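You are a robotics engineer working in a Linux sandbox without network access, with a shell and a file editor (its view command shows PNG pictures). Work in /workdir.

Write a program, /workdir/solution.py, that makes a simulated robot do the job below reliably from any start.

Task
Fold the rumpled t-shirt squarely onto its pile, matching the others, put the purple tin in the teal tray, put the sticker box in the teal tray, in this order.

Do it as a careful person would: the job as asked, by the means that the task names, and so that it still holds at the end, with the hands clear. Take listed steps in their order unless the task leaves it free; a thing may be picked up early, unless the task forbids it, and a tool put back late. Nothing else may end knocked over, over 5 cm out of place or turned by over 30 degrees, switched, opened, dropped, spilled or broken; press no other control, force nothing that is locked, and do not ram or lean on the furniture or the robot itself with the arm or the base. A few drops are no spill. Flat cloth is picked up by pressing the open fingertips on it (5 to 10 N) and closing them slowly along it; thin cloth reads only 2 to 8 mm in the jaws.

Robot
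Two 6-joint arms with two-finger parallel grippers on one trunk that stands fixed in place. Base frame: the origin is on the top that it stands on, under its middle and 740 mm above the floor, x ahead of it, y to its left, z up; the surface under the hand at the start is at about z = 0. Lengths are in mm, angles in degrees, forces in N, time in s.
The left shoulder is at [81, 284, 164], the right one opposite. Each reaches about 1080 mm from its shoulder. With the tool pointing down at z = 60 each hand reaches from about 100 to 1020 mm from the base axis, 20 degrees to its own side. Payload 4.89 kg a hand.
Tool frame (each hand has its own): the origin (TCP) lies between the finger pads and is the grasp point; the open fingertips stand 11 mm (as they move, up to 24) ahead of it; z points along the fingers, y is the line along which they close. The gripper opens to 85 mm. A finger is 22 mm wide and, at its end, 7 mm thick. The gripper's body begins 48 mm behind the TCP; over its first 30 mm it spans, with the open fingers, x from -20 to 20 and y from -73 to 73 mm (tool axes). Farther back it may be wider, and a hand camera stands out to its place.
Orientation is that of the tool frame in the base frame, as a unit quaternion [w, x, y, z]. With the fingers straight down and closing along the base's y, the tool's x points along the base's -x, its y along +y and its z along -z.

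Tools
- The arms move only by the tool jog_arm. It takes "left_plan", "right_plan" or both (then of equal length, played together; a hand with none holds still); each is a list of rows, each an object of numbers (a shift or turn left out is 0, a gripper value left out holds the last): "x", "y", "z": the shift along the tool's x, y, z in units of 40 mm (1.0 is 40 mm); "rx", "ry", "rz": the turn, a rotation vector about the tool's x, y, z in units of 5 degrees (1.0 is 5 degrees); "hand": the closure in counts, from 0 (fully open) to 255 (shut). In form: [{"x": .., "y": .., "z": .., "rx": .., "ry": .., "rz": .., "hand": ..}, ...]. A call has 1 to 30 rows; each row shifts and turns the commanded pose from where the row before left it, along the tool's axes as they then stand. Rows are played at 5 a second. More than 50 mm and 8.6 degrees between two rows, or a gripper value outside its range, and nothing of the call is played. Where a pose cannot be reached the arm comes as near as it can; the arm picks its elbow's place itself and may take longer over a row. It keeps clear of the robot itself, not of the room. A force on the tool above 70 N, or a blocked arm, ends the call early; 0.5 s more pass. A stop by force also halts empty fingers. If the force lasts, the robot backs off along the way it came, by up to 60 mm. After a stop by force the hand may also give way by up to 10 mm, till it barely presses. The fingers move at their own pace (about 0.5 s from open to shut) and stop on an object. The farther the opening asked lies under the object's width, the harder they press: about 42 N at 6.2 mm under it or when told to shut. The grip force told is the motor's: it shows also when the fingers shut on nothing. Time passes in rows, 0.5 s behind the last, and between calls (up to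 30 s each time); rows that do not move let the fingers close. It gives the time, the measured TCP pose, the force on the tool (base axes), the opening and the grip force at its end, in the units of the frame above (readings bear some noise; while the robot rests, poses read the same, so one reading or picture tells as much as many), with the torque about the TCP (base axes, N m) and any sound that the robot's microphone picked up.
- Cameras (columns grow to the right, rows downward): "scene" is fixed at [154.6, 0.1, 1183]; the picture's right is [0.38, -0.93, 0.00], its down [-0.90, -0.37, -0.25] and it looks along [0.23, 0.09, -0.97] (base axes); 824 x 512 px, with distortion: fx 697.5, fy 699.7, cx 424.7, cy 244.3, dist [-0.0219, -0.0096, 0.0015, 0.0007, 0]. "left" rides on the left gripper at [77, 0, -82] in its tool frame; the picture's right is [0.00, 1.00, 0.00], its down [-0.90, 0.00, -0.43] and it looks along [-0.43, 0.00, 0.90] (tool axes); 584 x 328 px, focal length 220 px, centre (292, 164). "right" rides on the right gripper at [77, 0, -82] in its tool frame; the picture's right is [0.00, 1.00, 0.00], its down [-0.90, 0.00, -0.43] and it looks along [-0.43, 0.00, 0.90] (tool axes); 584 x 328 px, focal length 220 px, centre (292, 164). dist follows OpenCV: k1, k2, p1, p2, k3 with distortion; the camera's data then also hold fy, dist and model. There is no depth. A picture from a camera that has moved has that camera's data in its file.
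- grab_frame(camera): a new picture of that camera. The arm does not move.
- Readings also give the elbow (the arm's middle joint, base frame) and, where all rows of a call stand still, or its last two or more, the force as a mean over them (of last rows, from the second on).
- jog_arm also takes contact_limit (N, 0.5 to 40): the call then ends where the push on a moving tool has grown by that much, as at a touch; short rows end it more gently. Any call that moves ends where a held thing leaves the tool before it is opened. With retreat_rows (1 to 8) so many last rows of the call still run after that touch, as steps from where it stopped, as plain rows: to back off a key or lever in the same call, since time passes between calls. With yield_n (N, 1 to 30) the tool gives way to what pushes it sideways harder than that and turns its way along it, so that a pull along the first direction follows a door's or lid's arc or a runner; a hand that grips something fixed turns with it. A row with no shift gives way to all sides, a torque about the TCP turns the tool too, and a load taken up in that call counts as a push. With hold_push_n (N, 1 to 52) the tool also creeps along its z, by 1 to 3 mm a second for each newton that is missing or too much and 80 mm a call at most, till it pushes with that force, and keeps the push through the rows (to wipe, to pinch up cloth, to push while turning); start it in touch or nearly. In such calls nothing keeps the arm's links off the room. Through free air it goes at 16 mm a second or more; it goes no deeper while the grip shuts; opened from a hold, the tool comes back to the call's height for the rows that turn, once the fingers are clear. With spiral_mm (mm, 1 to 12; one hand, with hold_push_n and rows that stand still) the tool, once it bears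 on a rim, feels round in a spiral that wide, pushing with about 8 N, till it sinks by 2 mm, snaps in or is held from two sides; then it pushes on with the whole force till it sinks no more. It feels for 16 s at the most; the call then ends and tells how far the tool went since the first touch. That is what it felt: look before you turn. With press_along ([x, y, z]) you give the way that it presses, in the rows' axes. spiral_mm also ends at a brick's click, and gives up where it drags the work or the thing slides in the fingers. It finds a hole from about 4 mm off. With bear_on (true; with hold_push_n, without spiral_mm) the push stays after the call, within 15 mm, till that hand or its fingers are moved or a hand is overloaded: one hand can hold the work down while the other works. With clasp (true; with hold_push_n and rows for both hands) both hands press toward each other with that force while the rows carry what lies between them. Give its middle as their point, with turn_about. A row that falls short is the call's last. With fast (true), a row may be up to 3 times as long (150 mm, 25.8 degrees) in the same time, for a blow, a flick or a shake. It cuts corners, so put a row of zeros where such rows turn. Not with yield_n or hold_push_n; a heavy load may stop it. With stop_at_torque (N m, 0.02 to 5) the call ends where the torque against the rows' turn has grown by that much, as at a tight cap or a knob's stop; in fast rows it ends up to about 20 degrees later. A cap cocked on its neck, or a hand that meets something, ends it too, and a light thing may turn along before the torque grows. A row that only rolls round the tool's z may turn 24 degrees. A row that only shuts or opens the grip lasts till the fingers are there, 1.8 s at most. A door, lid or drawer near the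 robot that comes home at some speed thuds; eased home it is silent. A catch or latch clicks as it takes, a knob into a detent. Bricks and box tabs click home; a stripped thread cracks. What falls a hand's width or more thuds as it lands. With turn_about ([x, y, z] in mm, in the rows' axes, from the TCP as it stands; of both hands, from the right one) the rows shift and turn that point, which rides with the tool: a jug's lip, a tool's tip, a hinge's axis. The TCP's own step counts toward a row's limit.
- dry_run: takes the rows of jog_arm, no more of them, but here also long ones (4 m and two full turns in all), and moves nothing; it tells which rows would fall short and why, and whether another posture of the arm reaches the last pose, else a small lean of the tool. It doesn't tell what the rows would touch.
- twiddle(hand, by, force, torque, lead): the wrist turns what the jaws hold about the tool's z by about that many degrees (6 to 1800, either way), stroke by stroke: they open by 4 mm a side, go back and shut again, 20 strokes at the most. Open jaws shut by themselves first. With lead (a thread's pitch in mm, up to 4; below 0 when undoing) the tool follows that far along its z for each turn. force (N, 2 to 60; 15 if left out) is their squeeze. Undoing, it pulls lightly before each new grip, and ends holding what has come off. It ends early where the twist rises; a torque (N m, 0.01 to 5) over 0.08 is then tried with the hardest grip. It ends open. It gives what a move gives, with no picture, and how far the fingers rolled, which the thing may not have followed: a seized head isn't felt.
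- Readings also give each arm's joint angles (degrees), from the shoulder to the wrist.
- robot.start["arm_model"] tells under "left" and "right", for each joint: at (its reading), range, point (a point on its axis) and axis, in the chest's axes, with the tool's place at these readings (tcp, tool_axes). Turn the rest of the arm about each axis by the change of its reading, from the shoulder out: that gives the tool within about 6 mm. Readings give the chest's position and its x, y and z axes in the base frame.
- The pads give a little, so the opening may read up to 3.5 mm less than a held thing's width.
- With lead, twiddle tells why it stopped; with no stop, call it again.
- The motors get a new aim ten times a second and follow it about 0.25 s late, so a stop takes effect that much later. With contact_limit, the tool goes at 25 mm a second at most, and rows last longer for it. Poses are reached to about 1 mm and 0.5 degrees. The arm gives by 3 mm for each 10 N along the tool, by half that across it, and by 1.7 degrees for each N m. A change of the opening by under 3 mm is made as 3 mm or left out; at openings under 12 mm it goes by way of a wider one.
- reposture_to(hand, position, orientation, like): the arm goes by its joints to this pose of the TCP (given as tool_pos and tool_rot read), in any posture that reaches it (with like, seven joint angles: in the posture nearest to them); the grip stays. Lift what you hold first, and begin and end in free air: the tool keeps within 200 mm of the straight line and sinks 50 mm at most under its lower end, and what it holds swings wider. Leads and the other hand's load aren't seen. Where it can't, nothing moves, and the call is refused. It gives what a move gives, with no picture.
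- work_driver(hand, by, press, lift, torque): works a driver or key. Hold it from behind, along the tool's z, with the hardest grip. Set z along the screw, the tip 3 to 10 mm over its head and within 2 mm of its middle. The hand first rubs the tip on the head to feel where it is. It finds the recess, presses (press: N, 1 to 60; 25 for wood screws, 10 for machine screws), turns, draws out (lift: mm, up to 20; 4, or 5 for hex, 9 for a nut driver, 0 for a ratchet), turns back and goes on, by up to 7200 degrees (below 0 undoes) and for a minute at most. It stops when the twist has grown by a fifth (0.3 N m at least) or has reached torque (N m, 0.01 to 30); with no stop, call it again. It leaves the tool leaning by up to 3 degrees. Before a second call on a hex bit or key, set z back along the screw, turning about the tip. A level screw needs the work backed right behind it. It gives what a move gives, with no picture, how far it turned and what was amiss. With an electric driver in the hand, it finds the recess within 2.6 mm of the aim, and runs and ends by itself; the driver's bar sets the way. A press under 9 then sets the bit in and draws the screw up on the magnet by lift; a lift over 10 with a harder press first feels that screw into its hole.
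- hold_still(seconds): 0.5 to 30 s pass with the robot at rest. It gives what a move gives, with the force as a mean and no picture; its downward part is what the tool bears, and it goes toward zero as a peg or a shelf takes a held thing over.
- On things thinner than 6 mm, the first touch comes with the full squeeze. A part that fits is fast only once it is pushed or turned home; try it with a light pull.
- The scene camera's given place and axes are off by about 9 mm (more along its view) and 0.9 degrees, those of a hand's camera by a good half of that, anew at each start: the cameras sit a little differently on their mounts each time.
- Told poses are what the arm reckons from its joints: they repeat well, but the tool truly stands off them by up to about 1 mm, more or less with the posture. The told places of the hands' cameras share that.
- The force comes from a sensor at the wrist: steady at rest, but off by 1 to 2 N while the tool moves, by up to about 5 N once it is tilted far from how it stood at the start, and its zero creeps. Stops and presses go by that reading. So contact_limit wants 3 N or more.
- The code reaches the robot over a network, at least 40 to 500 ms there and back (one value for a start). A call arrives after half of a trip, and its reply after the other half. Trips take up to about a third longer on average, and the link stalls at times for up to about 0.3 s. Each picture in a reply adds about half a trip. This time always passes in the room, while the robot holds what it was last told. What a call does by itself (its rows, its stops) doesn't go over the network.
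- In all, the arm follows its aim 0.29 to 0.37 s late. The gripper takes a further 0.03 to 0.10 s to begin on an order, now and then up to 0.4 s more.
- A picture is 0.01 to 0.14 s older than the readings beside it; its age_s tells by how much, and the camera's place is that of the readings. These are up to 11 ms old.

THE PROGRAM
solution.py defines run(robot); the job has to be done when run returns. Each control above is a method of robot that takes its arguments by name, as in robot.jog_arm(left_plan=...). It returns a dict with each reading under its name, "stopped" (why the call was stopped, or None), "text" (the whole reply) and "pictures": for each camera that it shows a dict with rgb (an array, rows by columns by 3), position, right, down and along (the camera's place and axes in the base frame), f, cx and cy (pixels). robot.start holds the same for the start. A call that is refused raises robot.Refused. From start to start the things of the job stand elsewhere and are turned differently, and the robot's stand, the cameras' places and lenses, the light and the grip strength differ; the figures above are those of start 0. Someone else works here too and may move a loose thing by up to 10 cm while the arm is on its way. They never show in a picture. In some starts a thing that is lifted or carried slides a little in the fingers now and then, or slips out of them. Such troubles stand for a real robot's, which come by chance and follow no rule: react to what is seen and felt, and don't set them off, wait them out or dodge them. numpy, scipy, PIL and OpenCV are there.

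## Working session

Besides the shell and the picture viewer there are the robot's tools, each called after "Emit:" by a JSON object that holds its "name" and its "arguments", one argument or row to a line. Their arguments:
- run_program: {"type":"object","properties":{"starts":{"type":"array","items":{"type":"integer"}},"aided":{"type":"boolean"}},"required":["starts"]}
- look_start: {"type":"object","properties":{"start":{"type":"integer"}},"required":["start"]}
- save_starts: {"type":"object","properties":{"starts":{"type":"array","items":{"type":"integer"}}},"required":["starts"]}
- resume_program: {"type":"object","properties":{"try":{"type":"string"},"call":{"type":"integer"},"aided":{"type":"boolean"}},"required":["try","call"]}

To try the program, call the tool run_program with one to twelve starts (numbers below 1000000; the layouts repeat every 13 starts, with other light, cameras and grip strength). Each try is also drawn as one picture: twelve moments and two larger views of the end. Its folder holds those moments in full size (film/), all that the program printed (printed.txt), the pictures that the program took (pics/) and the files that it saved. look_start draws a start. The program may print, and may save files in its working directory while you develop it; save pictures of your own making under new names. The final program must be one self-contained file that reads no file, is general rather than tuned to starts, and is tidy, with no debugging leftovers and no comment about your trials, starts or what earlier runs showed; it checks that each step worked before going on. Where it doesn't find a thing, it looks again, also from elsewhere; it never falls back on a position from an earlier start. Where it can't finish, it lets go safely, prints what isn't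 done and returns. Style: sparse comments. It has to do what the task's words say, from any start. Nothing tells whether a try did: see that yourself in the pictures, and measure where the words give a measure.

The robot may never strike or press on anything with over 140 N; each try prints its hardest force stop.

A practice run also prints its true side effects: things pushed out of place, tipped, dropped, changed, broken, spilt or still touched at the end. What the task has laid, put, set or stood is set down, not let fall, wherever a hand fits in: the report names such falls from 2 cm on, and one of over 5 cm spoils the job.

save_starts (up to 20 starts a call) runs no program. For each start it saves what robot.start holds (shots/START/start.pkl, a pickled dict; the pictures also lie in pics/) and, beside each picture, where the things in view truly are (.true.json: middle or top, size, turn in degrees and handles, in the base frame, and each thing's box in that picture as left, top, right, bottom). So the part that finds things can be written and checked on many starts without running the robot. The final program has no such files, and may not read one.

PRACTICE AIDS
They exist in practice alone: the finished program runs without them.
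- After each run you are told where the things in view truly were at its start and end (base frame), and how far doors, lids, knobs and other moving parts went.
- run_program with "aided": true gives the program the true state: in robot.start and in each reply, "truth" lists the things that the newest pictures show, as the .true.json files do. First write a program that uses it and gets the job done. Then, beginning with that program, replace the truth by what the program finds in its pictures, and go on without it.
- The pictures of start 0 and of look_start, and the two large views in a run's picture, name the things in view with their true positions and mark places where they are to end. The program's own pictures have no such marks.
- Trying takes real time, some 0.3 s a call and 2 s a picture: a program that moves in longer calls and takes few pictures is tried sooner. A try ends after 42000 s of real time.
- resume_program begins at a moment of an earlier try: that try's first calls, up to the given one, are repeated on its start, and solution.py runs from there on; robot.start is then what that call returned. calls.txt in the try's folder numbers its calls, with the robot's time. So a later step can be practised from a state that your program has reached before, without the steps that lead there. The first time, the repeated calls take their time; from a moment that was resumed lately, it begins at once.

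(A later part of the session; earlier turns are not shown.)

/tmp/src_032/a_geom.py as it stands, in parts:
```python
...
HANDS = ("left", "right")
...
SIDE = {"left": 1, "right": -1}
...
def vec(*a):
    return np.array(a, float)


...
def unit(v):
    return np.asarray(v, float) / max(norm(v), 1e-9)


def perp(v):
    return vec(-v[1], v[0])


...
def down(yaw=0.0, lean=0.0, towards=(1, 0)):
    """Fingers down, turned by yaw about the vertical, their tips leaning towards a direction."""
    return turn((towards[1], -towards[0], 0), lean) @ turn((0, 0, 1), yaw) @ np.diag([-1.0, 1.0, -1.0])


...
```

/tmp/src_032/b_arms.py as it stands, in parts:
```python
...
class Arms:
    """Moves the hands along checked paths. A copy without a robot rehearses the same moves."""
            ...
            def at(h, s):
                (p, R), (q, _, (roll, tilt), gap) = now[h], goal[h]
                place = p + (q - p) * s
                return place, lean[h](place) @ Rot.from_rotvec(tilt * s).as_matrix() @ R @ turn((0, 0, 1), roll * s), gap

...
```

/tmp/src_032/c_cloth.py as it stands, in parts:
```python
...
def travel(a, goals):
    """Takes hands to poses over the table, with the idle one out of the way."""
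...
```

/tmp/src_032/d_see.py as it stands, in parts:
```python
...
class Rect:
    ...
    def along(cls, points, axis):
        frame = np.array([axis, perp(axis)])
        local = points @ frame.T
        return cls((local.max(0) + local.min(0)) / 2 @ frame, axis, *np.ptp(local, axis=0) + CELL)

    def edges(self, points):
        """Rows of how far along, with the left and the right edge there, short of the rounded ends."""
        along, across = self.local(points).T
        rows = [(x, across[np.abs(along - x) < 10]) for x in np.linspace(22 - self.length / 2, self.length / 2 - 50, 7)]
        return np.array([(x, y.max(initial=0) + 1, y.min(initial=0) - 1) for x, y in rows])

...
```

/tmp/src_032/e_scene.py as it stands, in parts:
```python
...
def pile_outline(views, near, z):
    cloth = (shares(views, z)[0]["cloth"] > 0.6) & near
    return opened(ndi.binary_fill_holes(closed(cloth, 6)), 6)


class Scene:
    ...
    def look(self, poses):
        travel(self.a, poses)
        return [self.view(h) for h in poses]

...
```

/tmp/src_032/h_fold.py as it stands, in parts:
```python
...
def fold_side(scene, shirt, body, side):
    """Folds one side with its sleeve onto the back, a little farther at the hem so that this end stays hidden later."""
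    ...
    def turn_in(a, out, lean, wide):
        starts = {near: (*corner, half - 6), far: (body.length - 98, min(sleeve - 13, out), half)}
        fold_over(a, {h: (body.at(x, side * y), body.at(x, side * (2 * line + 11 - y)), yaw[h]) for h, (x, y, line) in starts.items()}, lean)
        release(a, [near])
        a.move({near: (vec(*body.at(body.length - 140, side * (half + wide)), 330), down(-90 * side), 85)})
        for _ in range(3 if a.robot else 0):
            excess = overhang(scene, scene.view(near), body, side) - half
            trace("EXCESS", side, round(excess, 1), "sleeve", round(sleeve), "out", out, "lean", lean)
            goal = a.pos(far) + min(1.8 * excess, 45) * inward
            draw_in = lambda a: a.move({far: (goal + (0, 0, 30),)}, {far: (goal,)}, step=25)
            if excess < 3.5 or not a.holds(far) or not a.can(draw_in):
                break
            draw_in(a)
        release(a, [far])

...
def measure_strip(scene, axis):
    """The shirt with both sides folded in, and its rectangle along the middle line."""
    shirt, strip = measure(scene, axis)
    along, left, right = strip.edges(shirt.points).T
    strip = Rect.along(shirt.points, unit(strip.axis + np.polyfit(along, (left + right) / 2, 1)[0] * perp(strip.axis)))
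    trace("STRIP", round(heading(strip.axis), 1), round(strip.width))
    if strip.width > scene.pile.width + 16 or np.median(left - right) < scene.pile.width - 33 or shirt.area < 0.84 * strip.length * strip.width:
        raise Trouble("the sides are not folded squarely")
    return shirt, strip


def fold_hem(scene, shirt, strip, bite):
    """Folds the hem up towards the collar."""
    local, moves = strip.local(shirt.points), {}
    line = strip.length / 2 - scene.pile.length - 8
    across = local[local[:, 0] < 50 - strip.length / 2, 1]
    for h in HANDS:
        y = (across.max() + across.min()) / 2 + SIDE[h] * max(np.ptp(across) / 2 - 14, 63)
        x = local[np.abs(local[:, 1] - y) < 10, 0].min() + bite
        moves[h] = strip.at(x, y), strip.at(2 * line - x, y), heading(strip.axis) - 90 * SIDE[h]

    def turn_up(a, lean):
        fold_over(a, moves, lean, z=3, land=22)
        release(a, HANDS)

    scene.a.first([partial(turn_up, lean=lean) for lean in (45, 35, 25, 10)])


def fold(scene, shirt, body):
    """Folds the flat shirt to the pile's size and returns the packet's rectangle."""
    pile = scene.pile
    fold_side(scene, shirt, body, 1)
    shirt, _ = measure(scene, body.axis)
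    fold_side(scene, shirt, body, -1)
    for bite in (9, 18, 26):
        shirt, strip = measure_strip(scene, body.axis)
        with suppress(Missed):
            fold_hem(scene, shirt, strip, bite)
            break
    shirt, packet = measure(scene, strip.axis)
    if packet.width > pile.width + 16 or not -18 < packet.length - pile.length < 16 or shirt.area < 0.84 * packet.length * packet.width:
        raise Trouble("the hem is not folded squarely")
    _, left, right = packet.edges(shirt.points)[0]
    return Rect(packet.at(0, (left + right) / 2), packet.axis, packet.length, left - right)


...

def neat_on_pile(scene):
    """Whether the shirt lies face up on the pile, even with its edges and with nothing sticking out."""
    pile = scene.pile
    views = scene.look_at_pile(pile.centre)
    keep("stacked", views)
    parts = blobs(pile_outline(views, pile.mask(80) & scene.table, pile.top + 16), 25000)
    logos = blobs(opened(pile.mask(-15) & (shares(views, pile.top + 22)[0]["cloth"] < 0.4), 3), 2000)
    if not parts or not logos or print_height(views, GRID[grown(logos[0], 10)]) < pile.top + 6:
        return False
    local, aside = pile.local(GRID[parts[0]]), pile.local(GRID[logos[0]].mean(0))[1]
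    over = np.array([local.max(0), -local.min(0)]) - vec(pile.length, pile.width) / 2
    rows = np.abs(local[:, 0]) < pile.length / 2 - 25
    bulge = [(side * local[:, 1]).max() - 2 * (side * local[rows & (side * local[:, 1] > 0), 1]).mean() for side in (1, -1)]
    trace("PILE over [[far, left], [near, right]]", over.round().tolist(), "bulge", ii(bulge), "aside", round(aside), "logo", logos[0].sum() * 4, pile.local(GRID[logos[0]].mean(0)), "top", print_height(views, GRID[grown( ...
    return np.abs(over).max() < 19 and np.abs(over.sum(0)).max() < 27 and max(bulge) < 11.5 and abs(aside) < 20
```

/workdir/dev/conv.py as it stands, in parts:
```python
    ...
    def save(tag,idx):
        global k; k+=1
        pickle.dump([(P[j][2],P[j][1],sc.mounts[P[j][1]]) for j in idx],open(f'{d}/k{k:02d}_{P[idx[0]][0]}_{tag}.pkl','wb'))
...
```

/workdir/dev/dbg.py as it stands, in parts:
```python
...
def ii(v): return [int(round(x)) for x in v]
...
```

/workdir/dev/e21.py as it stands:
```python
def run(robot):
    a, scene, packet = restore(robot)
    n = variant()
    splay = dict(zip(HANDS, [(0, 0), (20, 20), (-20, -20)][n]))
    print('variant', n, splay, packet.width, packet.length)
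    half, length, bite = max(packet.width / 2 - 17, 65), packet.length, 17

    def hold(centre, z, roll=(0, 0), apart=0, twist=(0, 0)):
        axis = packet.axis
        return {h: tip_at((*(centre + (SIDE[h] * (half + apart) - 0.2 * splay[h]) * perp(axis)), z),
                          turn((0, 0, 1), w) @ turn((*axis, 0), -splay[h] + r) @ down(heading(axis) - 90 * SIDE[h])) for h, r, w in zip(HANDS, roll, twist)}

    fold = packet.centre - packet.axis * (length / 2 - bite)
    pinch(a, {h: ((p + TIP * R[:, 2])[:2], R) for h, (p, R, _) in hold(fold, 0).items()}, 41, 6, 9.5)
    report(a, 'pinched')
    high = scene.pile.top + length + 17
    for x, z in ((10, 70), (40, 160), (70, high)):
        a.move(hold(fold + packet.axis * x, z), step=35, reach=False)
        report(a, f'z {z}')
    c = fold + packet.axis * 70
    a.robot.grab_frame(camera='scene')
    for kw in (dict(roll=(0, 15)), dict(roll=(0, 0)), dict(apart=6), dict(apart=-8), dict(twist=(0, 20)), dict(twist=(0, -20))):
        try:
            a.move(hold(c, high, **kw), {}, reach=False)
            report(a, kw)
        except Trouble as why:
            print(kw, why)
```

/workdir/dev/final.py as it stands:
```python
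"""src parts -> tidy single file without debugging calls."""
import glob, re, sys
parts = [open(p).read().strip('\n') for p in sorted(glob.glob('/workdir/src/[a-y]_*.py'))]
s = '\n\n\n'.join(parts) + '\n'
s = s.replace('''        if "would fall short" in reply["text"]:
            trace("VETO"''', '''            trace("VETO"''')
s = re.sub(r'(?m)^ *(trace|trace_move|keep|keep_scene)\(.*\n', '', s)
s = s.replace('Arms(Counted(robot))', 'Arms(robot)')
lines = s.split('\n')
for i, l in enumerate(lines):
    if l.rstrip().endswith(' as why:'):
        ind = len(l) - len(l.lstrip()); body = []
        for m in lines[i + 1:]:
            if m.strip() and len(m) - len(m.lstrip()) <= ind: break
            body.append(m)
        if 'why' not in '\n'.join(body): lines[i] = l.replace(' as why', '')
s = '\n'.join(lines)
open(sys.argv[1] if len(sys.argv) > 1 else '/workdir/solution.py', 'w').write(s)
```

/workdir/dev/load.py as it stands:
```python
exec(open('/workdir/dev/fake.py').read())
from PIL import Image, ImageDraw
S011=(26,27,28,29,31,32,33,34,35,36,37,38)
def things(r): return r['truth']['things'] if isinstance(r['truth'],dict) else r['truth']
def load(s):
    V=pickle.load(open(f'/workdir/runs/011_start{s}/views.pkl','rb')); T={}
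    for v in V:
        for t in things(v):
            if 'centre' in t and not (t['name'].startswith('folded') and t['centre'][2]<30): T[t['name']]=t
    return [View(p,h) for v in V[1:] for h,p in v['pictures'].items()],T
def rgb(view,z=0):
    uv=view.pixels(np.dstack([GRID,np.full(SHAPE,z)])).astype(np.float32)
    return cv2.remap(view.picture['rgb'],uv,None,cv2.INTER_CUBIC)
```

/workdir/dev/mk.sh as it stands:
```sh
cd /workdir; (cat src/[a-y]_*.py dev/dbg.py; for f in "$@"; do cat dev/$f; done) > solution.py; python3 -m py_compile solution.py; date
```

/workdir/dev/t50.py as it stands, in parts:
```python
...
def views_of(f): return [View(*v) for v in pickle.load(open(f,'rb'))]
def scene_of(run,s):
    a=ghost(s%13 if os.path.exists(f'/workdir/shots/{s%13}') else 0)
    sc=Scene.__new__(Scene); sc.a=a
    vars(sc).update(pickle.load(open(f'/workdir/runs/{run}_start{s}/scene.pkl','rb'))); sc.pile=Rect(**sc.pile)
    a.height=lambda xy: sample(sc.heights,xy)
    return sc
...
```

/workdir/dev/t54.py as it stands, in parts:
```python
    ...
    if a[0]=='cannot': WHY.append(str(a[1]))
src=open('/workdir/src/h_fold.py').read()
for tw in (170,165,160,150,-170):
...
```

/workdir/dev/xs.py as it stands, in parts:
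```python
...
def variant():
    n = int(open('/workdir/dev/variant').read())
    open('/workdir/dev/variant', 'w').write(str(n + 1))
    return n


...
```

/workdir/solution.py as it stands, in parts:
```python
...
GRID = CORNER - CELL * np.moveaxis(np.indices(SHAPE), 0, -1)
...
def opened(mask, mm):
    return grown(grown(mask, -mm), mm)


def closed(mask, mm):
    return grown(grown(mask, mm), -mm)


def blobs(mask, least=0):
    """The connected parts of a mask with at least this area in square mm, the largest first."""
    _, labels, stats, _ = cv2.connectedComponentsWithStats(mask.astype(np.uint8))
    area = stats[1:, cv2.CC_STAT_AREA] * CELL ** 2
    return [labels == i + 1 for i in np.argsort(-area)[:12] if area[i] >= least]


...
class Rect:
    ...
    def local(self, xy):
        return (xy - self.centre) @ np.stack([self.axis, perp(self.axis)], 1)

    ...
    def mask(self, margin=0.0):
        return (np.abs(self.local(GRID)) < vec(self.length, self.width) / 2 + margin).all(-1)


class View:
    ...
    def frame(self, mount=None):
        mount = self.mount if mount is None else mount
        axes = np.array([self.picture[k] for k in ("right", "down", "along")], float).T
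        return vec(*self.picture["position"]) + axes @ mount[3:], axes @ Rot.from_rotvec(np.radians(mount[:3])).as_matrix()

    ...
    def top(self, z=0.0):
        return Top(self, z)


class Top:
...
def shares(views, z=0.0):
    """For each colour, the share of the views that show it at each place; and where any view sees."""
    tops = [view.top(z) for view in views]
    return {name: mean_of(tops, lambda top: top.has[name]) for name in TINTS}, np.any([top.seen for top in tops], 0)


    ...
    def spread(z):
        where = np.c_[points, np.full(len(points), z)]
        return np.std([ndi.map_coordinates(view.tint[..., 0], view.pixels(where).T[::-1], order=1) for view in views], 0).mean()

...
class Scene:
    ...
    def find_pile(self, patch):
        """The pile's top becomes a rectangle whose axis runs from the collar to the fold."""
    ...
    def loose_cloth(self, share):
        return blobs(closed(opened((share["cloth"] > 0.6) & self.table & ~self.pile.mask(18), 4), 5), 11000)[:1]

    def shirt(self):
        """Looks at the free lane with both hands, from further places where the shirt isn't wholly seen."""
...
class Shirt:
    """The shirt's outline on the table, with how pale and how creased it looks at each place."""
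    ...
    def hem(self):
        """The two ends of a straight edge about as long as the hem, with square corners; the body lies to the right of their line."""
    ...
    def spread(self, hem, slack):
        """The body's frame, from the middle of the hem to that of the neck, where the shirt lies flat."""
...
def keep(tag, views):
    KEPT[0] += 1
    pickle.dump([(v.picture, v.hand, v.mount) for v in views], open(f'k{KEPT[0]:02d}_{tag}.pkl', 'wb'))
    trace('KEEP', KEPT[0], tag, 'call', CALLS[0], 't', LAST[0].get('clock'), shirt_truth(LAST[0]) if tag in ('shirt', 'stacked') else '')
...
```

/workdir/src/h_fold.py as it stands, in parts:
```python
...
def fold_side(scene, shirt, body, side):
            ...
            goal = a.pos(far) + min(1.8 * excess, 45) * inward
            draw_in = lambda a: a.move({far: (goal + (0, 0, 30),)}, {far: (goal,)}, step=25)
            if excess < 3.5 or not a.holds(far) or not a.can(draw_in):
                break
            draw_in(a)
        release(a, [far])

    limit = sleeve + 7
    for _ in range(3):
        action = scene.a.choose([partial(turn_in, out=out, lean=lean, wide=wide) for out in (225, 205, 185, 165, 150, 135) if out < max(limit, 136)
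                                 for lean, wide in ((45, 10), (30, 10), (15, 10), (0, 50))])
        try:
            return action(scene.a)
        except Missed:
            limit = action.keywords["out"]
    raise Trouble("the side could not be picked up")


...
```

```bash
cd /workdir && cp dev/final_032.py solution.py && cat dev/t50.py | head -30; cat > dev/t61.py <<'E'
exec(open('/workdir/dev/t50.py').read().split("if __name__")[0])
import builtins
def trace(*a): pass
rows=[]
for run in sys.argv[1].split(','):
  for d in sorted(glob.glob(f'/workdir/runs/{run}_start*')):
    s=int(d.split('start')[1]); sc=scene_of(run,s)
    for fst in sorted(glob.glob(d+'/k*stacked.pkl')):
        fs=[f for f in sorted(glob.glob(d+'/k*shirt.pkl')) if f<fst]; fp=[f for f in sorted(glob.glob(d+'/k*pile.pkl')) if f<fst][-1]
        sh=lambda f:(lambda V:Shirt(sc.loose_cloth(shares(V)[0])[0],shares(V)[0]['grey']>0.6,[v.top(3) for v in V]))(views_of(f))
        try:
            flat=sh(fs[-4]); body=flat.spread(flat.hem(),1)
            st=sh(fs[-2]); loc=body.local(st.points)
            e=[(loc[np.abs(loc[:,0]-x)<10,1].max(),loc[np.abs(loc[:,0]-x)<10,1].min()) for x in (30,120,220,340)]
            pk=sh(fs[-1]); loc=body.local(pk.points); x0=loc[:,0].min()
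            e2=[(loc[np.abs(loc[:,0]-x0-x)<10,1].max(),loc[np.abs(loc[:,0]-x0-x)<10,1].min()) for x in (25,100,180)]
        except Exception as ex: print(run,s,'skip',type(ex)); continue
        sc.look_at_pile=lambda c: views_of(fp); sc.find_pile(sc.pile.mask()); P=sc.pile
        V=sorted(views_of(fst),key=lambda v:v.frame()[0][1]); out=[]
        for v,side in ((V[1],1),(V[0],-1)):
            m=blobs(opened(ndi.binary_fill_holes(closed(v.top(P.top+14).has['cloth']&P.mask(60),4)),3))[0]; l=P.local(GRID[m])
            out.append([(side*l[np.abs(l[:,0]-x)<12,1]).max() for x in (90,45,0,-20,-40,-60,-85)])
        rows.append(np.r_[np.ravel(e),np.ravel(e2),np.ravel(out)])
        print(run,s,'strip',np.round(np.ravel(e)).astype(int),'pk',np.round(np.ravel(e2)).astype(int),'L',np.round(out[0]).astype(int),'R',np.round(out[1]).astype(int))
rows=np.array(rows); np.save('/tmp/rows.npy',rows); print(rows.mean(0)); print(rows.std(0))
E
python3 dev/t61.py 023,028,032
```

```text
exec(open('/workdir/dev/load.py').read())
import os
def views_of(f): return [View(*v) for v in pickle.load(open(f,'rb'))]
def scene_of(run,s):
    a=ghost(s%13 if os.path.exists(f'/workdir/shots/{s%13}') else 0)
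    sc=Scene.__new__(Scene); sc.a=a
    vars(sc).update(pickle.load(open(f'/workdir/runs/{run}_start{s}/scene.pkl','rb'))); sc.pile=Rect(**sc.pile)
    a.height=lambda xy: sample(sc.heights,xy)
    return sc
def shirt_of(sc,run,s,k):
    V=views_of(glob.glob(f'/workdir/runs/{run}_start{s}/k{k:02d}_*shirt.pkl')[0])
    share=shares(V)[0]
    return Shirt(sc.loose_cloth(share)[0], share["grey"]>0.6,[v.top(3) for v in V])
if __name__=='__main__':
  for s,ks in ((148,[10]),(149,[8,28,37,45,56]),(142,[7]),(143,[6]),(144,[5]),(145,[14]),(146,[5]),(147,[5]),(150,[5]),(151,[16]),(152,[6]),(153,[6])):
    sc=scene_of('028',s)
    for k in ks:
        sh=shirt_of(sc,'028',s,k); hem=sh.hem(); body=sh.spread(hem,1)
        sh=shirt_of(sc,'028',s,k+2)
        strip=Rect.along(sh.points,body.axis)
        along,left,right=strip.edges(sh.points).T
        strip=Rect.along(sh.points, unit(strip.axis + np.polyfit(along, (left + right) / 2, 1)[0] * perp(strip.axis)))
        print('  ==',s,k,'pile',round(sc.pile.width),round(sc.pile.length),'strip',round(strip.width),round(strip.length),'median',round(np.median(left-right)),(left-right).round(),'fill',round(sh.area/strip.length/strip.width,3))
023 130 strip [ 81 -87  86 -89  91 -91  95 -89] pk [ 93 -96  94 -94  92 -86] L [94 90 90 92 92 93 85] R [92 93 98 98 97 95 92]
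023 131 strip [ 80 -84  80 -86  84 -84  84 -84] pk [ 84 -86  84 -86  84 -84] L [87 90 95 95 96 97 87] R [84 88 91 94 94 95 95]
023 132 strip [ 74 -88  75 -89  79 -87  80 -83] pk [ 85 -85  84 -87  88 -79] L [85 87 91 93 94 94 87] R [ 88  95 105 108 108 107 101]
023 133 strip [ 76 -84  82 -86  80 -86  79 -84] pk [ 82 -84  82 -89  77 -81] L [84 87 93 94 95 95 94] R [91 94 96 96 97 98 88]
023 134 strip [ 77 -87  81 -89  88 -88  90 -82] pk [ 88 -86  88 -82  90 -80] L [90 93 97 99 99 99 97] R [86 88 89 91 92 90 91]
023 135 strip [ 76 -82  82 -81  84 -81  86 -88] pk [ 86 -87  88 -90  87 -87] L [87 88 92 92 95 96 96] R [ 84  91 103 106 109 105  89]
023 135 strip [ 82 -78  90 -80  92 -80 100 -84] pk [ 93 -83  96 -85  98 -86] L [93 96 96 96 94 95 90] R [ 93  96 105 106 107 108 108]
023 136 strip [ 71 -91  72 -89  75 -83  79 -77] pk [ 76 -83  78 -79  77 -77] L [ 85  88  93  98 101 103 103] R [85 86 88 89 89 89 86]
023 136 strip [ 80 -84  80 -86  80 -82  78 -80] pk [ 82 -82  78 -82  78 -80] L [85 86 91 91 92 92 90] R [85 84 93 93 90 88 88]
023 138 strip [ 75 -79  82 -78  80 -76  82 -72] pk [ 82 -78  85 -75  85 -74] L [87 89 93 95 96 96 94] R [83 83 89 90 92 92 81]
023 139 strip [ 74 -86  79 -85  84 -84  83 -85] pk [ 80 -88  79 -89  81 -89] L [ 89  92  97  98  99 100  91] R [86 88 91 93 96 94 91]
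023 140 strip [ 82 -87  85 -93  89 -89  92 -84] pk [ 92 -90  91 -87  95 -75] L [90 89 92 94 95 94 86] R [92 93 89 90 90 90 89]
023 141 strip [ 77 -82  77 -83  80 -80  84 -77] pk [ 80 -82  82 -80  85 -75] L [85 87 93 94 97 97 88] R [84 86 88 88 89 88 88]
028 142 strip [ 79 -83  82 -86  81 -85  83 -84] pk [ 83 -89  82 -88  83 -87] L [85 89 92 93 96 96 92] R [81 83 82 94 97 97 88]
028 143 strip [ 84 -84  84 -85  85 -79  90 -80] pk [ 90 -81  88 -83  87 -79] L [84 88 91 92 94 94 90] R [85 87 94 94 93 96 90]
028 144 strip [ 83 -89  91 -91  90 -88  83 -85] pk [ 90 -87  88 -90  78 -84] L [89 91 96 97 98 98 89] R [ 85  90  95  99 103 102  97]
028 145 strip [ 76 -86  80 -87  81 -85  80 -85] pk [ 83 -86  86 -86  87 -81] L [85 88 93 95 97 97 95] R [84 85 89 90 91 93 90]
028 146 strip [ 78 -86  83 -86  83 -85  86 -83] pk [ 83 -87  85 -85  84 -80] L [86 88 92 95 96 96 89] R [ 84  86  96 101 106 107  99]
028 147 strip [ 80 -87  81 -87  86 -86  89 -83] pk [ 88 -86  88 -88  90 -80] L [ 89  92  94 103 103  97  94] R [84 86 91 92 92 96 96]
028 149 strip [ 85 -61  86 -65  88 -74  86 -80] pk [ 88 -78  88 -81  89 -84] L [82 87 92 93 94 95 90] R [ 85  87  99 102 106 106 101]
028 150 strip [ 81 -85  81 -87  82 -86  82 -84] pk [ 84 -86  82 -86  83 -83] L [89 90 94 96 97 97 94] R [ 85  95 104 105 108 106  95]
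028 151 strip [ 84 -86  85 -89  84 -86  87 -81] pk [ 86 -86  85 -83  87 -81] L [83 87 90 91 93 94 87] R [85 87 92 94 98 98 94]
028 152 strip [ 68 -86  75 -85  80 -80  85 -82] pk [ 82 -83  83 -83  86 -82] L [ 91  94  98 101 100 101  91] R [85 85 88 90 96 96 93]
028 153 strip [ 76 -86  76 -85  83 -82  88 -83] pk [ 90 -83  87 -84  88 -78] L [87 89 91 92 95 96 93] R [86 88 93 93 92 93 90]
032 154 strip [ 75 -89  81 -93  83 -91  84 -90] pk [ 87 -99  86 -96  86 -86] L [ 93  94  98  99 101 103 103] R [86 91 94 94 96 89 88]
032 155 strip [ 79 -90  82 -88  85 -83  90 -80] pk [ 85 -85  89 -81  91 -78] L [87 90 95 96 97 98 89] R [82 83 88 91 92 93 94]
032 156 strip [ 78 -88  83 -87  84 -84  85 -81] pk [ 86 -84  83 -83  85 -78] L [83 86 91 92 93 93 87] R [85 88 97 98 99 95 93]
032 157 strip [ 79 -84  83 -83  88 -84  91 -85] pk [ 92 -86  90 -88  92 -84] L [85 88 94 95 97 97 88] R [ 88  86 101 106 108 107  95]
032 158 strip [ 74 -87  80 -86  82 -86  84 -83] pk [ 92 -84  88 -86  86 -79] L [82 86 89 91 92 93 85] R [ 84  98 105 106 104 100  90]
032 159 strip [ 76 -86  82 -85  81 -83  78 -84] pk [ 83 -83  82 -82  77 -83] L [87 90 94 94 97 97 89] R [83 87 91 93 95 92 88]
032 160 strip [ 81 -87  81 -85  83 -83  86 -81] pk [ 83 -83  83 -83  83 -83] L [ 87  88  90  95 100  98  87] R [83 85 88 89 89 89 88]
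032 161 strip [ 79 -84  80 -83  82 -80  84 -82] pk [ 82 -82  85 -87  86 -82] L [85 89 94 94 96 97 90] R [81 88 95 98 96 96 89]
032 162 strip [ 86 -86  83 -89  82 -86  84 -84] pk [ 82 -86  84 -85  80 -85] L [ 86  88  94  98 103 103  90] R [83 87 89 94 99 97 88]
032 162 strip [ 81 -83  84 -86  86 -84  88 -85] pk [ 88 -85  87 -85  83 -84] L [85 87 89 93 93 95 89] R [83 85 93 99 99 99 99]
032 163 strip [ 78 -82  78 -88  78 -84  82 -80] pk [ 80 -84  83 -81  83 -83] L [88 90 94 95 97 97 88] R [82 83 86 90 93 94 94]
032 164 strip [ 84 -84  86 -84  84 -86  87 -85] pk [ 89 -88  88 -90  88 -86] L [91 86 92 92 94 94 86] R [86 88 90 92 92 93 90]
032 165 skip <class 'TypeError'>
[ 78.5 -84.7  81.6 -85.7  83.6 -84.   85.3 -82.7  85.5 -85.4  85.6 -85.3  85.5 -81.8  87.   89.1  93.   94.8  96.4  96.6  90.6  85.3  88.2  93.4
  95.7  97.1  96.5  92.1]
[3.9 4.7 3.9 4.7 3.7 3.6 4.7 3.3 4.2 3.9 3.9 4.1 4.8 3.6 3.1 2.4 2.3 2.8 2.9 2.7 4.2 2.8 3.9 5.8 5.8 6.2 5.9 5.2]
```

```bash
cd /workdir && cat > dev/t62.py <<'E'
exec(open('/workdir/dev/t50.py').read().split("if __name__")[0])
def trace(*a): pass
for run in sys.argv[1].split(','):
  for d in sorted(glob.glob(f'/workdir/runs/{run}_start*')):
    s=int(d.split('start')[1]); sc=scene_of(run,s)
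    for fst in sorted(glob.glob(d+'/k*stacked.pkl')):
        fs=[f for f in sorted(glob.glob(d+'/k*shirt.pkl')) if f<fst]; fp=[f for f in sorted(glob.glob(d+'/k*pile.pkl')) if f<fst][-1]
        sh=lambda f:(lambda V:Shirt(sc.loose_cloth(shares(V)[0])[0],shares(V)[0]['grey']>0.6,[v.top(3) for v in V]))(views_of(f))
        st=sh(fs[-2]); strip=Rect.along(st.points,vec(1,0)); along,left,right=strip.edges(st.points).T
        strip=Rect.along(st.points, unit(strip.axis + np.polyfit(along, (left + right) / 2, 1)[0] * perp(strip.axis)))
        pk=sh(fs[-1]); packet=Rect.along(pk.points,strip.axis)
        sc.look_at_pile=lambda c: views_of(fp); sc.find_pile(sc.pile.mask()); pile=sc.pile
        V=views_of(fst); new=[]
        for side,v in zip((-1,1),V):
            local=pile.local(GRID[blobs(pile_outline([v],pile.mask(80)&sc.table,pile.top+16))[0]])*(1,side)
            x=np.linspace(-1,1,9)*(pile.length/2-27); e=np.array([local[np.abs(local[:,0]-u)<11,1].max() for u in x])
            new+=[(e-np.linspace(e[0],e[-1],9)).max(), e.max()-pile.width/2]
        local=pile.local(GRID[blobs(pile_outline(V,pile.mask(80)&sc.table,pile.top+16))[0]])
        rows = np.abs(local[:, 0]) < pile.length / 2 - 25
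        bulge = [(side * local[:, 1]).max() - 2 * (side * local[rows & (side * local[:, 1] > 0), 1]).mean() for side in (-1, 1)]
        sc.look_at_pile=lambda c: V
        print(run,s,'med',round(np.median(left-right)-pile.width),'fill',round(st.area/strip.length/strip.width,3),round(pk.area/packet.length/packet.width,3),'chord/over R,L',ii(new),'old R,L',ii(bulge),neat_on_pile(sc))
E
python3 dev/t62.py 023,028,032
python3 - <<'E'
s=open('/workdir/dev/e21.py').read()
s=s.replace("    n = variant()\n","    n = 1\n    for _ in range(3):\n        a.robot.hold_still(seconds=30)\n")
s=s[:s.index("    c = fold + packet.axis * 70")]
open('/workdir/dev/e22.py','w').write(s)
E
sh dev/mk.sh xs.py e22.py
```

```text
023 130 med -2 fill 0.889 0.888 chord/over R,L [7, 6, 8, 2] old R,L [4, 5] True
023 131 med -19 fill 0.937 0.931 chord/over R,L [5, 2, 10, 4] old R,L [5, 4] True
023 132 med -17 fill 0.915 0.889 chord/over R,L [16, 17, 9, 2] old R,L [8, 2] True
023 133 med -15 fill 0.923 0.905 chord/over R,L [9, 6, 4, 4] old R,L [3, 4] True
023 134 med -13 fill 0.923 0.909 chord/over R,L [4, 0, 4, 7] old R,L [4, 3] True
023 135 med -16 fill 0.913 0.902 chord/over R,L [21, 17, 2, 4] old R,L [13, 5] False
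023 135 med -12 fill 0.861 0.872 chord/over R,L [6, 16, 5, 4] old R,L [6, 2] True
023 136 med -24 fill 0.931 0.93 chord/over R,L [4, -3, 3, 11] old R,L [5, 9] False
023 136 med -23 fill 0.923 0.918 chord/over R,L [7, 0, 4, 0] old R,L [5, 5] True
023 138 med -26 fill 0.935 0.919 chord/over R,L [11, 0, 5, 4] old R,L [7, 4] True
023 139 med -19 fill 0.92 0.924 chord/over R,L [7, 2, 10, 6] old R,L [6, 4] True
023 140 med -8 fill 0.905 0.899 chord/over R,L [2, 1, 11, 3] old R,L [3, 5] True
023 141 med -22 fill 0.931 0.912 chord/over R,L [2, -3, 10, 5] old R,L [2, 5] True
028 142 med -16 fill 0.933 0.923 chord/over R,L [12, 5, 5, 4] old R,L [11, 4] True
028 143 med -16 fill 0.917 0.908 chord/over R,L [7, 4, 5, 2] old R,L [7, 5] True
028 144 med -12 fill 0.905 0.893 chord/over R,L [11, 9, 10, 4] old R,L [9, 4] True
028 145 med -17 fill 0.931 0.909 chord/over R,L [6, 3, 5, 4] old R,L [7, 5] True
028 146 med -17 fill 0.921 0.917 chord/over R,L [12, 14, 10, 4] old R,L [11, 4] True
028 147 med -15 fill 0.926 0.901 chord/over R,L [2, 4, 11, 11] old R,L [6, 9] True
028 149 med -24 fill 0.893 0.897 chord/over R,L [14, 14, 6, 3] old R,L [13, 2] False
028 150 med -18 fill 0.935 0.906 chord/over R,L [15, 15, 4, 4] old R,L [8, 5] True
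028 151 med -12 fill 0.925 0.921 chord/over R,L [7, 6, 9, 2] old R,L [7, 4] True
028 152 med -26 fill 0.915 0.886 chord/over R,L [4, 2, 10, 8] old R,L [7, 11] True
028 153 med -16 fill 0.885 0.906 chord/over R,L [5, 1, 6, 4] old R,L [4, 5] True
032 154 med -6 fill 0.916 0.894 chord/over R,L [8, 4, 4, 12] old R,L [6, 6] True
032 155 med -16 fill 0.925 0.912 chord/over R,L [3, -1, 10, 5] old R,L [5, 7] True
032 156 med -17 fill 0.925 0.901 chord/over R,L [8, 7, 8, 1] old R,L [7, 5] True
032 157 med -18 fill 0.903 0.898 chord/over R,L [15, 15, 10, 4] old R,L [10, 2] True
032 158 med -18 fill 0.903 0.876 chord/over R,L [18, 14, 9, 0] old R,L [8, 4] True
032 159 med -21 fill 0.936 0.919 chord/over R,L [9, 3, 8, 4] old R,L [7, 3] True
032 160 med -18 fill 0.92 0.916 chord/over R,L [3, -2, 11, 6] old R,L [6, 8] True
032 161 med -21 fill 0.923 0.902 chord/over R,L [12, 5, 8, 4] old R,L [5, 4] True
032 162 med -13 fill 0.914 0.908 chord/over R,L [13, 7, 17, 11] old R,L [9, 12] False
032 162 med -14 fill 0.931 0.911 chord/over R,L [6, 7, 7, 3] old R,L [6, 6] True
032 163 med -22 fill 0.927 0.913 chord/over R,L [2, 1, 9, 4] old R,L [7, 3] True
032 164 med -12 fill 0.918 0.934 chord/over R,L [4, 1, 8, 1] old R,L [4, 6] True
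032 165 med -19 fill 0.91 0.895 chord/over R,L [5, -3, 10, 7] old R,L [5, 8] True
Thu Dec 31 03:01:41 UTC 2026
```

Emit:
{"name": "resume_program", "arguments": {
  "try": "032_start158",
  "call": 214,
  "aided": true
}}

```text
start 158: the program ran to its end; ended at 462 s after 11 calls; force stops 0; side effects: band tee is still touched; picture: runs/035_start158/film.png
truly, at the start (base frame, mm): orange t-shirt middle [518.0, 109.0, 32.0], its own corners (two of the hem, then the upper outer ends) [[439.0, 105.0, 1.0], [511.0, 114.0, 1.0], [567.0, 11.0, 1.0], [463.0, 186.0, 1.0]], the middle of its top edge [602.0, 87.0, 5.0], 20% lying open; purple tin middle [590.0, -181.0, 9.0], turned 72.0 degrees; tee tray top [480.0, -260.0, 4.0], turned 90.0 degrees; sticker box middle [581.0, -296.0, 10.0], turned 102.0 degrees; teal tray middle [480.0, -260.0, 11.0], turned 90.0 degrees; shirt basket middle [356.0, 553.0, 45.0], turned -169.0 degrees; folded orange t-shirt middle [270.0, -281.0, 43.0], turned 96.0 degrees; folded orange t-shirt middle [268.0, -276.0, 22.0], turned 93.0 degrees
truly, at the end (base frame, mm): orange t-shirt middle [531.0, 72.0, 211.0], its own corners (two of the hem, then the upper outer ends) [[547.0, 15.0, 113.0], [552.0, 116.0, 155.0], [515.0, 46.0, 155.0], [525.0, 23.0, 191.0]], the middle of its top edge [522.0, 76.0, 83.0], 9% lying open; purple tin middle [590.0, -181.0, 9.0], turned 72.0 degrees; tee tray top [480.0, -260.0, 4.0], turned 90.0 degrees; sticker box middle [581.0, -296.0, 10.0], turned 102.0 degrees; teal tray middle [480.0, -260.0, 11.0], turned 90.0 degrees
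variant 1 {'left': 20, 'right': 20} 176.40521609008587 229.63370682775178
pinched gaps {'left': 8.0, 'right': 7.2} own [[172, -28, 12], [128, 42, 30], [119, -33, 4], [75, -44, 9]] neck [185, -8, 2] box [[-2, 89], [-3, -83], [194, -64], [185, 76]]
z 70 gaps {'left': 7.6, 'right': 7.2} own [[157, -30, 6], [116, 39, 24], [102, -34, 4], [59, -46, 12]] neck [171, -11, 2] box [[-4, 90], [-3, -85], [178, -66], [170, 71]]
z 160 gaps {'left': 7.6, 'right': 7.2} own [[70, -32, 4], [52, 40, 34], [17, -29, 21], [5, -44, 62]] neck [82, -10, 4] box [[-3, -84], [73, -85], [90, 76], [-3, 90]]
z 294.6337068277518 gaps {'left': 7.6, 'right': 7.2} own [[22, -61, 113], [33, 40, 155], [-9, -27, 155], [-1, -51, 191]] neck [4, 2, 84] box [[-2, 90], [-7, -80], [50, -90], [66, 73]]
```

```bash
cd /workdir && cp dev/final_032.py solution.py
```

```text
(no output)
```

```bash
cd /workdir && rm -rf /tmp/src_032b && cp -r src /tmp/src_032b && python3 - <<'E'
p='/workdir/src/h_fold.py'; s=open(p).read()
def rep(a,b):
    global s
    assert s.count(a)==1,a
    s=s.replace(a,b)
rep("starts = {near: (*corner, half - 6),","starts = {near: (*corner, half - 12 + 2 * side),")
rep("strip.at(2 * line - x, y), heading","strip.at(2 * line - x, y + 3), heading")
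rep('"""Folds the hem up towards the collar."""','"""Folds the hem up towards the collar, a little to the left as its right side opens more in the air."""')
rep("scene.pile.width - 33 or shirt.area < 0.84 * strip","scene.pile.width - 37 or shirt.area < 0.82 * strip")
rep("shirt.area < 0.84 * packet.length","shirt.area < 0.83 * packet.length")
rep('''    rows = np.abs(local[:, 0]) < pile.length / 2 - 25
    bulge = [(side * local[:, 1]).max() - 2 * (side * local[rows & (side * local[:, 1] > 0), 1]).mean() for side in (1, -1)]
''','''    bulge = [sticking_out(scene, view, side) for view, side in zip(views, (-1, 1))]
''')
rep("max(bulge) < 11.5","max(bulge) < 13.5")
rep('''def neat_on_pile(scene):''','''def sticking_out(scene, view, side):
    """How far cloth stands out from the straight line of this side of the pile."""
    pile = scene.pile
    along, across = pile.local(GRID[blobs(pile_outline([view], pile.mask(80) & scene.table, pile.top + 16))[0]]).T
    edge = np.array([(side * across[np.abs(along - x) < 11]).max(initial=0) for x in np.linspace(-1, 1, 9) * (pile.length / 2 - 27)])
    return (edge - np.maximum(np.linspace(edge[0], edge[-1], 9), pile.width / 2 - 5)).max()


def neat_on_pile(scene):''')
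open(p,'w').write(s)
E
diff /tmp/src_032b/h_fold.py src/h_fold.py; python3 dev/t62.py 023,028,032 | awk '{print $1,$2,$NF}' | tr '\n' ';'
cat > dev/t63.py <<'E'
exec(open('/workdir/dev/t50.py').read().split("if __name__")[0])
def trace(*a): pass
new=open('/workdir/src/h_fold.py').read(); old=open('/tmp/src_032b/h_fold.py').read()
for run in sys.argv[1].split(','):
  for d in sorted(glob.glob(f'/workdir/runs/{run}_start*')):
    s=int(d.split('start')[1])
    for fst in sorted(glob.glob(d+'/k*stacked.pkl'))[:1]:
        fs=[f for f in sorted(glob.glob(d+'/k*shirt.pkl')) if f<fst]; res=[]
        for code in (old,new):
            exec(code); sc=scene_of(run,s); a=sc.a
            sh=lambda f:(lambda V:Shirt(sc.loose_cloth(shares(V)[0])[0],shares(V)[0]['grey']>0.6,[v.top(3) for v in V]))(views_of(f))
            flat=sh(fs[-4]); hem=flat.hem()
            if not hem: res.append('nohem'); continue
            body=flat.spread(hem,1); look=lambda: travel(a,{h:(vec(450,min(sc.middle,120)+SIDE[h]*145,440),down(-90*SIDE[h]),85) for h in HANDS})
            out=[]; orig=Arms.choose
            def spy(self,actions):
                act=orig(self,actions)
                if self is a and getattr(act,'func',None) and act.func.__name__ in('turn_in','turn_up'): out.append(tuple(act.keywords.values()))
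                return act
            Arms.choose=spy
            try:
                look(); fold_side(sc,flat,body,1); look(); fold_side(sc,sh(fs[-3]),body,-1); look()
                sc.shirt=lambda: sh(fs[-2]); fold_hem(sc,*measure_strip(sc,body.axis),9)
            except Trouble as e: out.append(str(e))
            Arms.choose=orig; res.append(out)
        print(run,s,res[1],'SAME' if res[0]==res[1] else ('WAS',res[0]),flush=True)
E
timeout 560 python3 dev/t63.py 032,028
```

```text
22c22
<         starts = {near: (*corner, half - 6), far: (body.length - 98, min(sleeve - 13, out), half)}
---
>         starts = {near: (*corner, half - 12 + 2 * side), far: (body.length - 98, min(sleeve - 13, out), half)}
63c63
<     if strip.width > scene.pile.width + 16 or np.median(left - right) < scene.pile.width - 33 or shirt.area < 0.84 * strip.length * strip.width:
---
>     if strip.width > scene.pile.width + 16 or np.median(left - right) < scene.pile.width - 37 or shirt.area < 0.82 * strip.length * strip.width:
69c69
<     """Folds the hem up towards the collar."""
---
>     """Folds the hem up towards the collar, a little to the left as its right side opens more in the air."""
76c76
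<         moves[h] = strip.at(x, y), strip.at(2 * line - x, y), heading(strip.axis) - 90 * SIDE[h]
---
>         moves[h] = strip.at(x, y), strip.at(2 * line - x, y + 3), heading(strip.axis) - 90 * SIDE[h]
97c97
<     if packet.width > pile.width + 16 or not -18 < packet.length - pile.length < 16 or shirt.area < 0.84 * packet.length * packet.width:
---
>     if packet.width > pile.width + 16 or not -18 < packet.length - pile.length < 16 or shirt.area < 0.83 * packet.length * packet.width:
109a110,117
> def sticking_out(scene, view, side):
>     """How far cloth stands out from the straight line of this side of the pile."""
>     pile = scene.pile
>     along, across = pile.local(GRID[blobs(pile_outline([view], pile.mask(80) & scene.table, pile.top + 16))[0]]).T
>     edge = np.array([(side * across[np.abs(along - x) < 11]).max(initial=0) for x in np.linspace(-1, 1, 9) * (pile.length / 2 - 27)])
>     return (edge - np.maximum(np.linspace(edge[0], edge[-1], 9), pile.width / 2 - 5)).max()
> 
> 
121,122c129
<     rows = np.abs(local[:, 0]) < pile.length / 2 - 25
<     bulge = [(side * local[:, 1]).max() - 2 * (side * local[rows & (side * local[:, 1] > 0), 1]).mean() for side in (1, -1)]
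---
>     bulge = [sticking_out(scene, view, side) for view, side in zip(views, (-1, 1))]
124c131
<     return np.abs(over).max() < 19 and np.abs(over.sum(0)).max() < 27 and max(bulge) < 11.5 and abs(aside) < 20
---
>     return np.abs(over).max() < 19 and np.abs(over.sum(0)).max() < 27 and max(bulge) < 13.5 and abs(aside) < 20
023 130 True;023 131 True;023 132 False;023 133 True;023 134 True;023 135 False;023 135 True;023 136 False;023 136 True;023 138 True;023 139 True;023 140 True;023 141 True;028 142 True;028 143 True;028 144 True;028 145 True;028 146 True;028 147 True;028 149 False;028 150 False;028 151 True;028 152 True;028 153 True;032 154 True;032 155 True;032 156 True;032 157 False;032 158 False;032 159 True;032 160 True;032 161 True;032 162 False;032 162 True;032 163 True;032 164 True;032 165 True;032 154 [(165, 30, 10), (185, 15, 10), (35,)] ('WAS', [(165, 45, 10), (185, 30, 10), (45,)])
032 155 [(185, 45, 10), (185, 15, 10), (35,)] SAME
032 156 [(165, 45, 10), (185, 15, 10), (35,)] ('WAS', [(165, 45, 10), (185, 30, 10), (35,)])
032 157 [(225, 45, 10), (225, 15, 10), (35,)] ('WAS', [(225, 45, 10), (225, 30, 10), (35,)])
032 158 [(185, 45, 10), (185, 15, 10), (25,)] SAME
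032 159 [(185, 45, 10), (165, 15, 10), (35,)] SAME
032 160 [(185, 45, 10), (225, 15, 10), (35,)] ('WAS', [(185, 45, 10), (225, 30, 10), (35,)])
032 161 [(165, 45, 10), (205, 15, 10), (35,)] SAME
032 162 [(165, 15, 10), (185, 45, 10), (35,)] SAME
032 163 [(185, 15, 10), (185, 45, 10), (35,)] SAME
032 164 [(225, 45, 10), (205, 30, 10), (35,)] SAME
032 165 nohem SAME
028 142 [(225, 45, 10), (225, 15, 10), (45,)] SAME
028 143 [(185, 45, 10), (185, 15, 10), (35,)] ('WAS', [(185, 45, 10), (185, 30, 10), (35,)])
028 144 [(185, 45, 10), (225, 15, 10), (35,)] ('WAS', [(185, 45, 10), (225, 30, 10), (35,)])
028 145 [(205, 45, 10), (205, 15, 10), (35,)] SAME
028 146 [(165, 45, 10), (205, 15, 10), (35,)] SAME
028 147 [(225, 45, 10), (225, 15, 10), (35,)] ('WAS', [(225, 45, 10), (225, 30, 10), (35,)])
028 149 [(225, 15, 10), (205, 45, 10), (35,)] SAME
028 150 [(185, 15, 10), (185, 45, 10), (35,)] SAME
028 151 [(185, 45, 10), (205, 15, 10), (35,)] ('WAS', [(185, 45, 10), (205, 30, 10), (35,)])
028 152 [(185, 45, 10), (185, 0, 50), (25,)] SAME
028 153 [(205, 30, 10), (205, 30, 10), (35,)] ('WAS', [(205, 45, 10), (205, 30, 10), (35,)])
```

```bash
cd /workdir && python3 dev/final.py && python3 -m py_compile solution.py && cp solution.py dev/final_036.py && diff dev/final_032.py solution.py; grep -c "trace\|keep(\|pickle\|open(" solution.py; md5sum solution.py
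```

```text
1039c1039
<         starts = {near: (*corner, half - 6), far: (body.length - 98, min(sleeve - 13, out), half)}
---
>         starts = {near: (*corner, half - 12 + 2 * side), far: (body.length - 98, min(sleeve - 13, out), half)}
1077c1077
<     if strip.width > scene.pile.width + 16 or np.median(left - right) < scene.pile.width - 33 or shirt.area < 0.84 * strip.length * strip.width:
---
>     if strip.width > scene.pile.width + 16 or np.median(left - right) < scene.pile.width - 37 or shirt.area < 0.82 * strip.length * strip.width:
1083c1083
<     """Folds the hem up towards the collar."""
---
>     """Folds the hem up towards the collar, a little to the left as its right side opens more in the air."""
1090c1090
<         moves[h] = strip.at(x, y), strip.at(2 * line - x, y), heading(strip.axis) - 90 * SIDE[h]
---
>         moves[h] = strip.at(x, y), strip.at(2 * line - x, y + 3), heading(strip.axis) - 90 * SIDE[h]
1111c1111
<     if packet.width > pile.width + 16 or not -18 < packet.length - pile.length < 16 or shirt.area < 0.84 * packet.length * packet.width:
---
>     if packet.width > pile.width + 16 or not -18 < packet.length - pile.length < 16 or shirt.area < 0.83 * packet.length * packet.width:
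1123a1124,1131
> def sticking_out(scene, view, side):
>     """How far cloth stands out from the straight line of this side of the pile."""
>     pile = scene.pile
>     along, across = pile.local(GRID[blobs(pile_outline([view], pile.mask(80) & scene.table, pile.top + 16))[0]]).T
>     edge = np.array([(side * across[np.abs(along - x) < 11]).max(initial=0) for x in np.linspace(-1, 1, 9) * (pile.length / 2 - 27)])
>     return (edge - np.maximum(np.linspace(edge[0], edge[-1], 9), pile.width / 2 - 5)).max()
> 
> 
1134,1136c1142,1143
<     rows = np.abs(local[:, 0]) < pile.length / 2 - 25
<     bulge = [(side * local[:, 1]).max() - 2 * (side * local[rows & (side * local[:, 1] > 0), 1]).mean() for side in (1, -1)]
<     return np.abs(over).max() < 19 and np.abs(over.sum(0)).max() < 27 and max(bulge) < 11.5 and abs(aside) < 20
---
>     bulge = [sticking_out(scene, view, side) for view, side in zip(views, (-1, 1))]
>     return np.abs(over).max() < 19 and np.abs(over.sum(0)).max() < 27 and max(bulge) < 13.5 and abs(aside) < 20
1
3bfffbb96273a93922d31e19a670b789  solution.py
```

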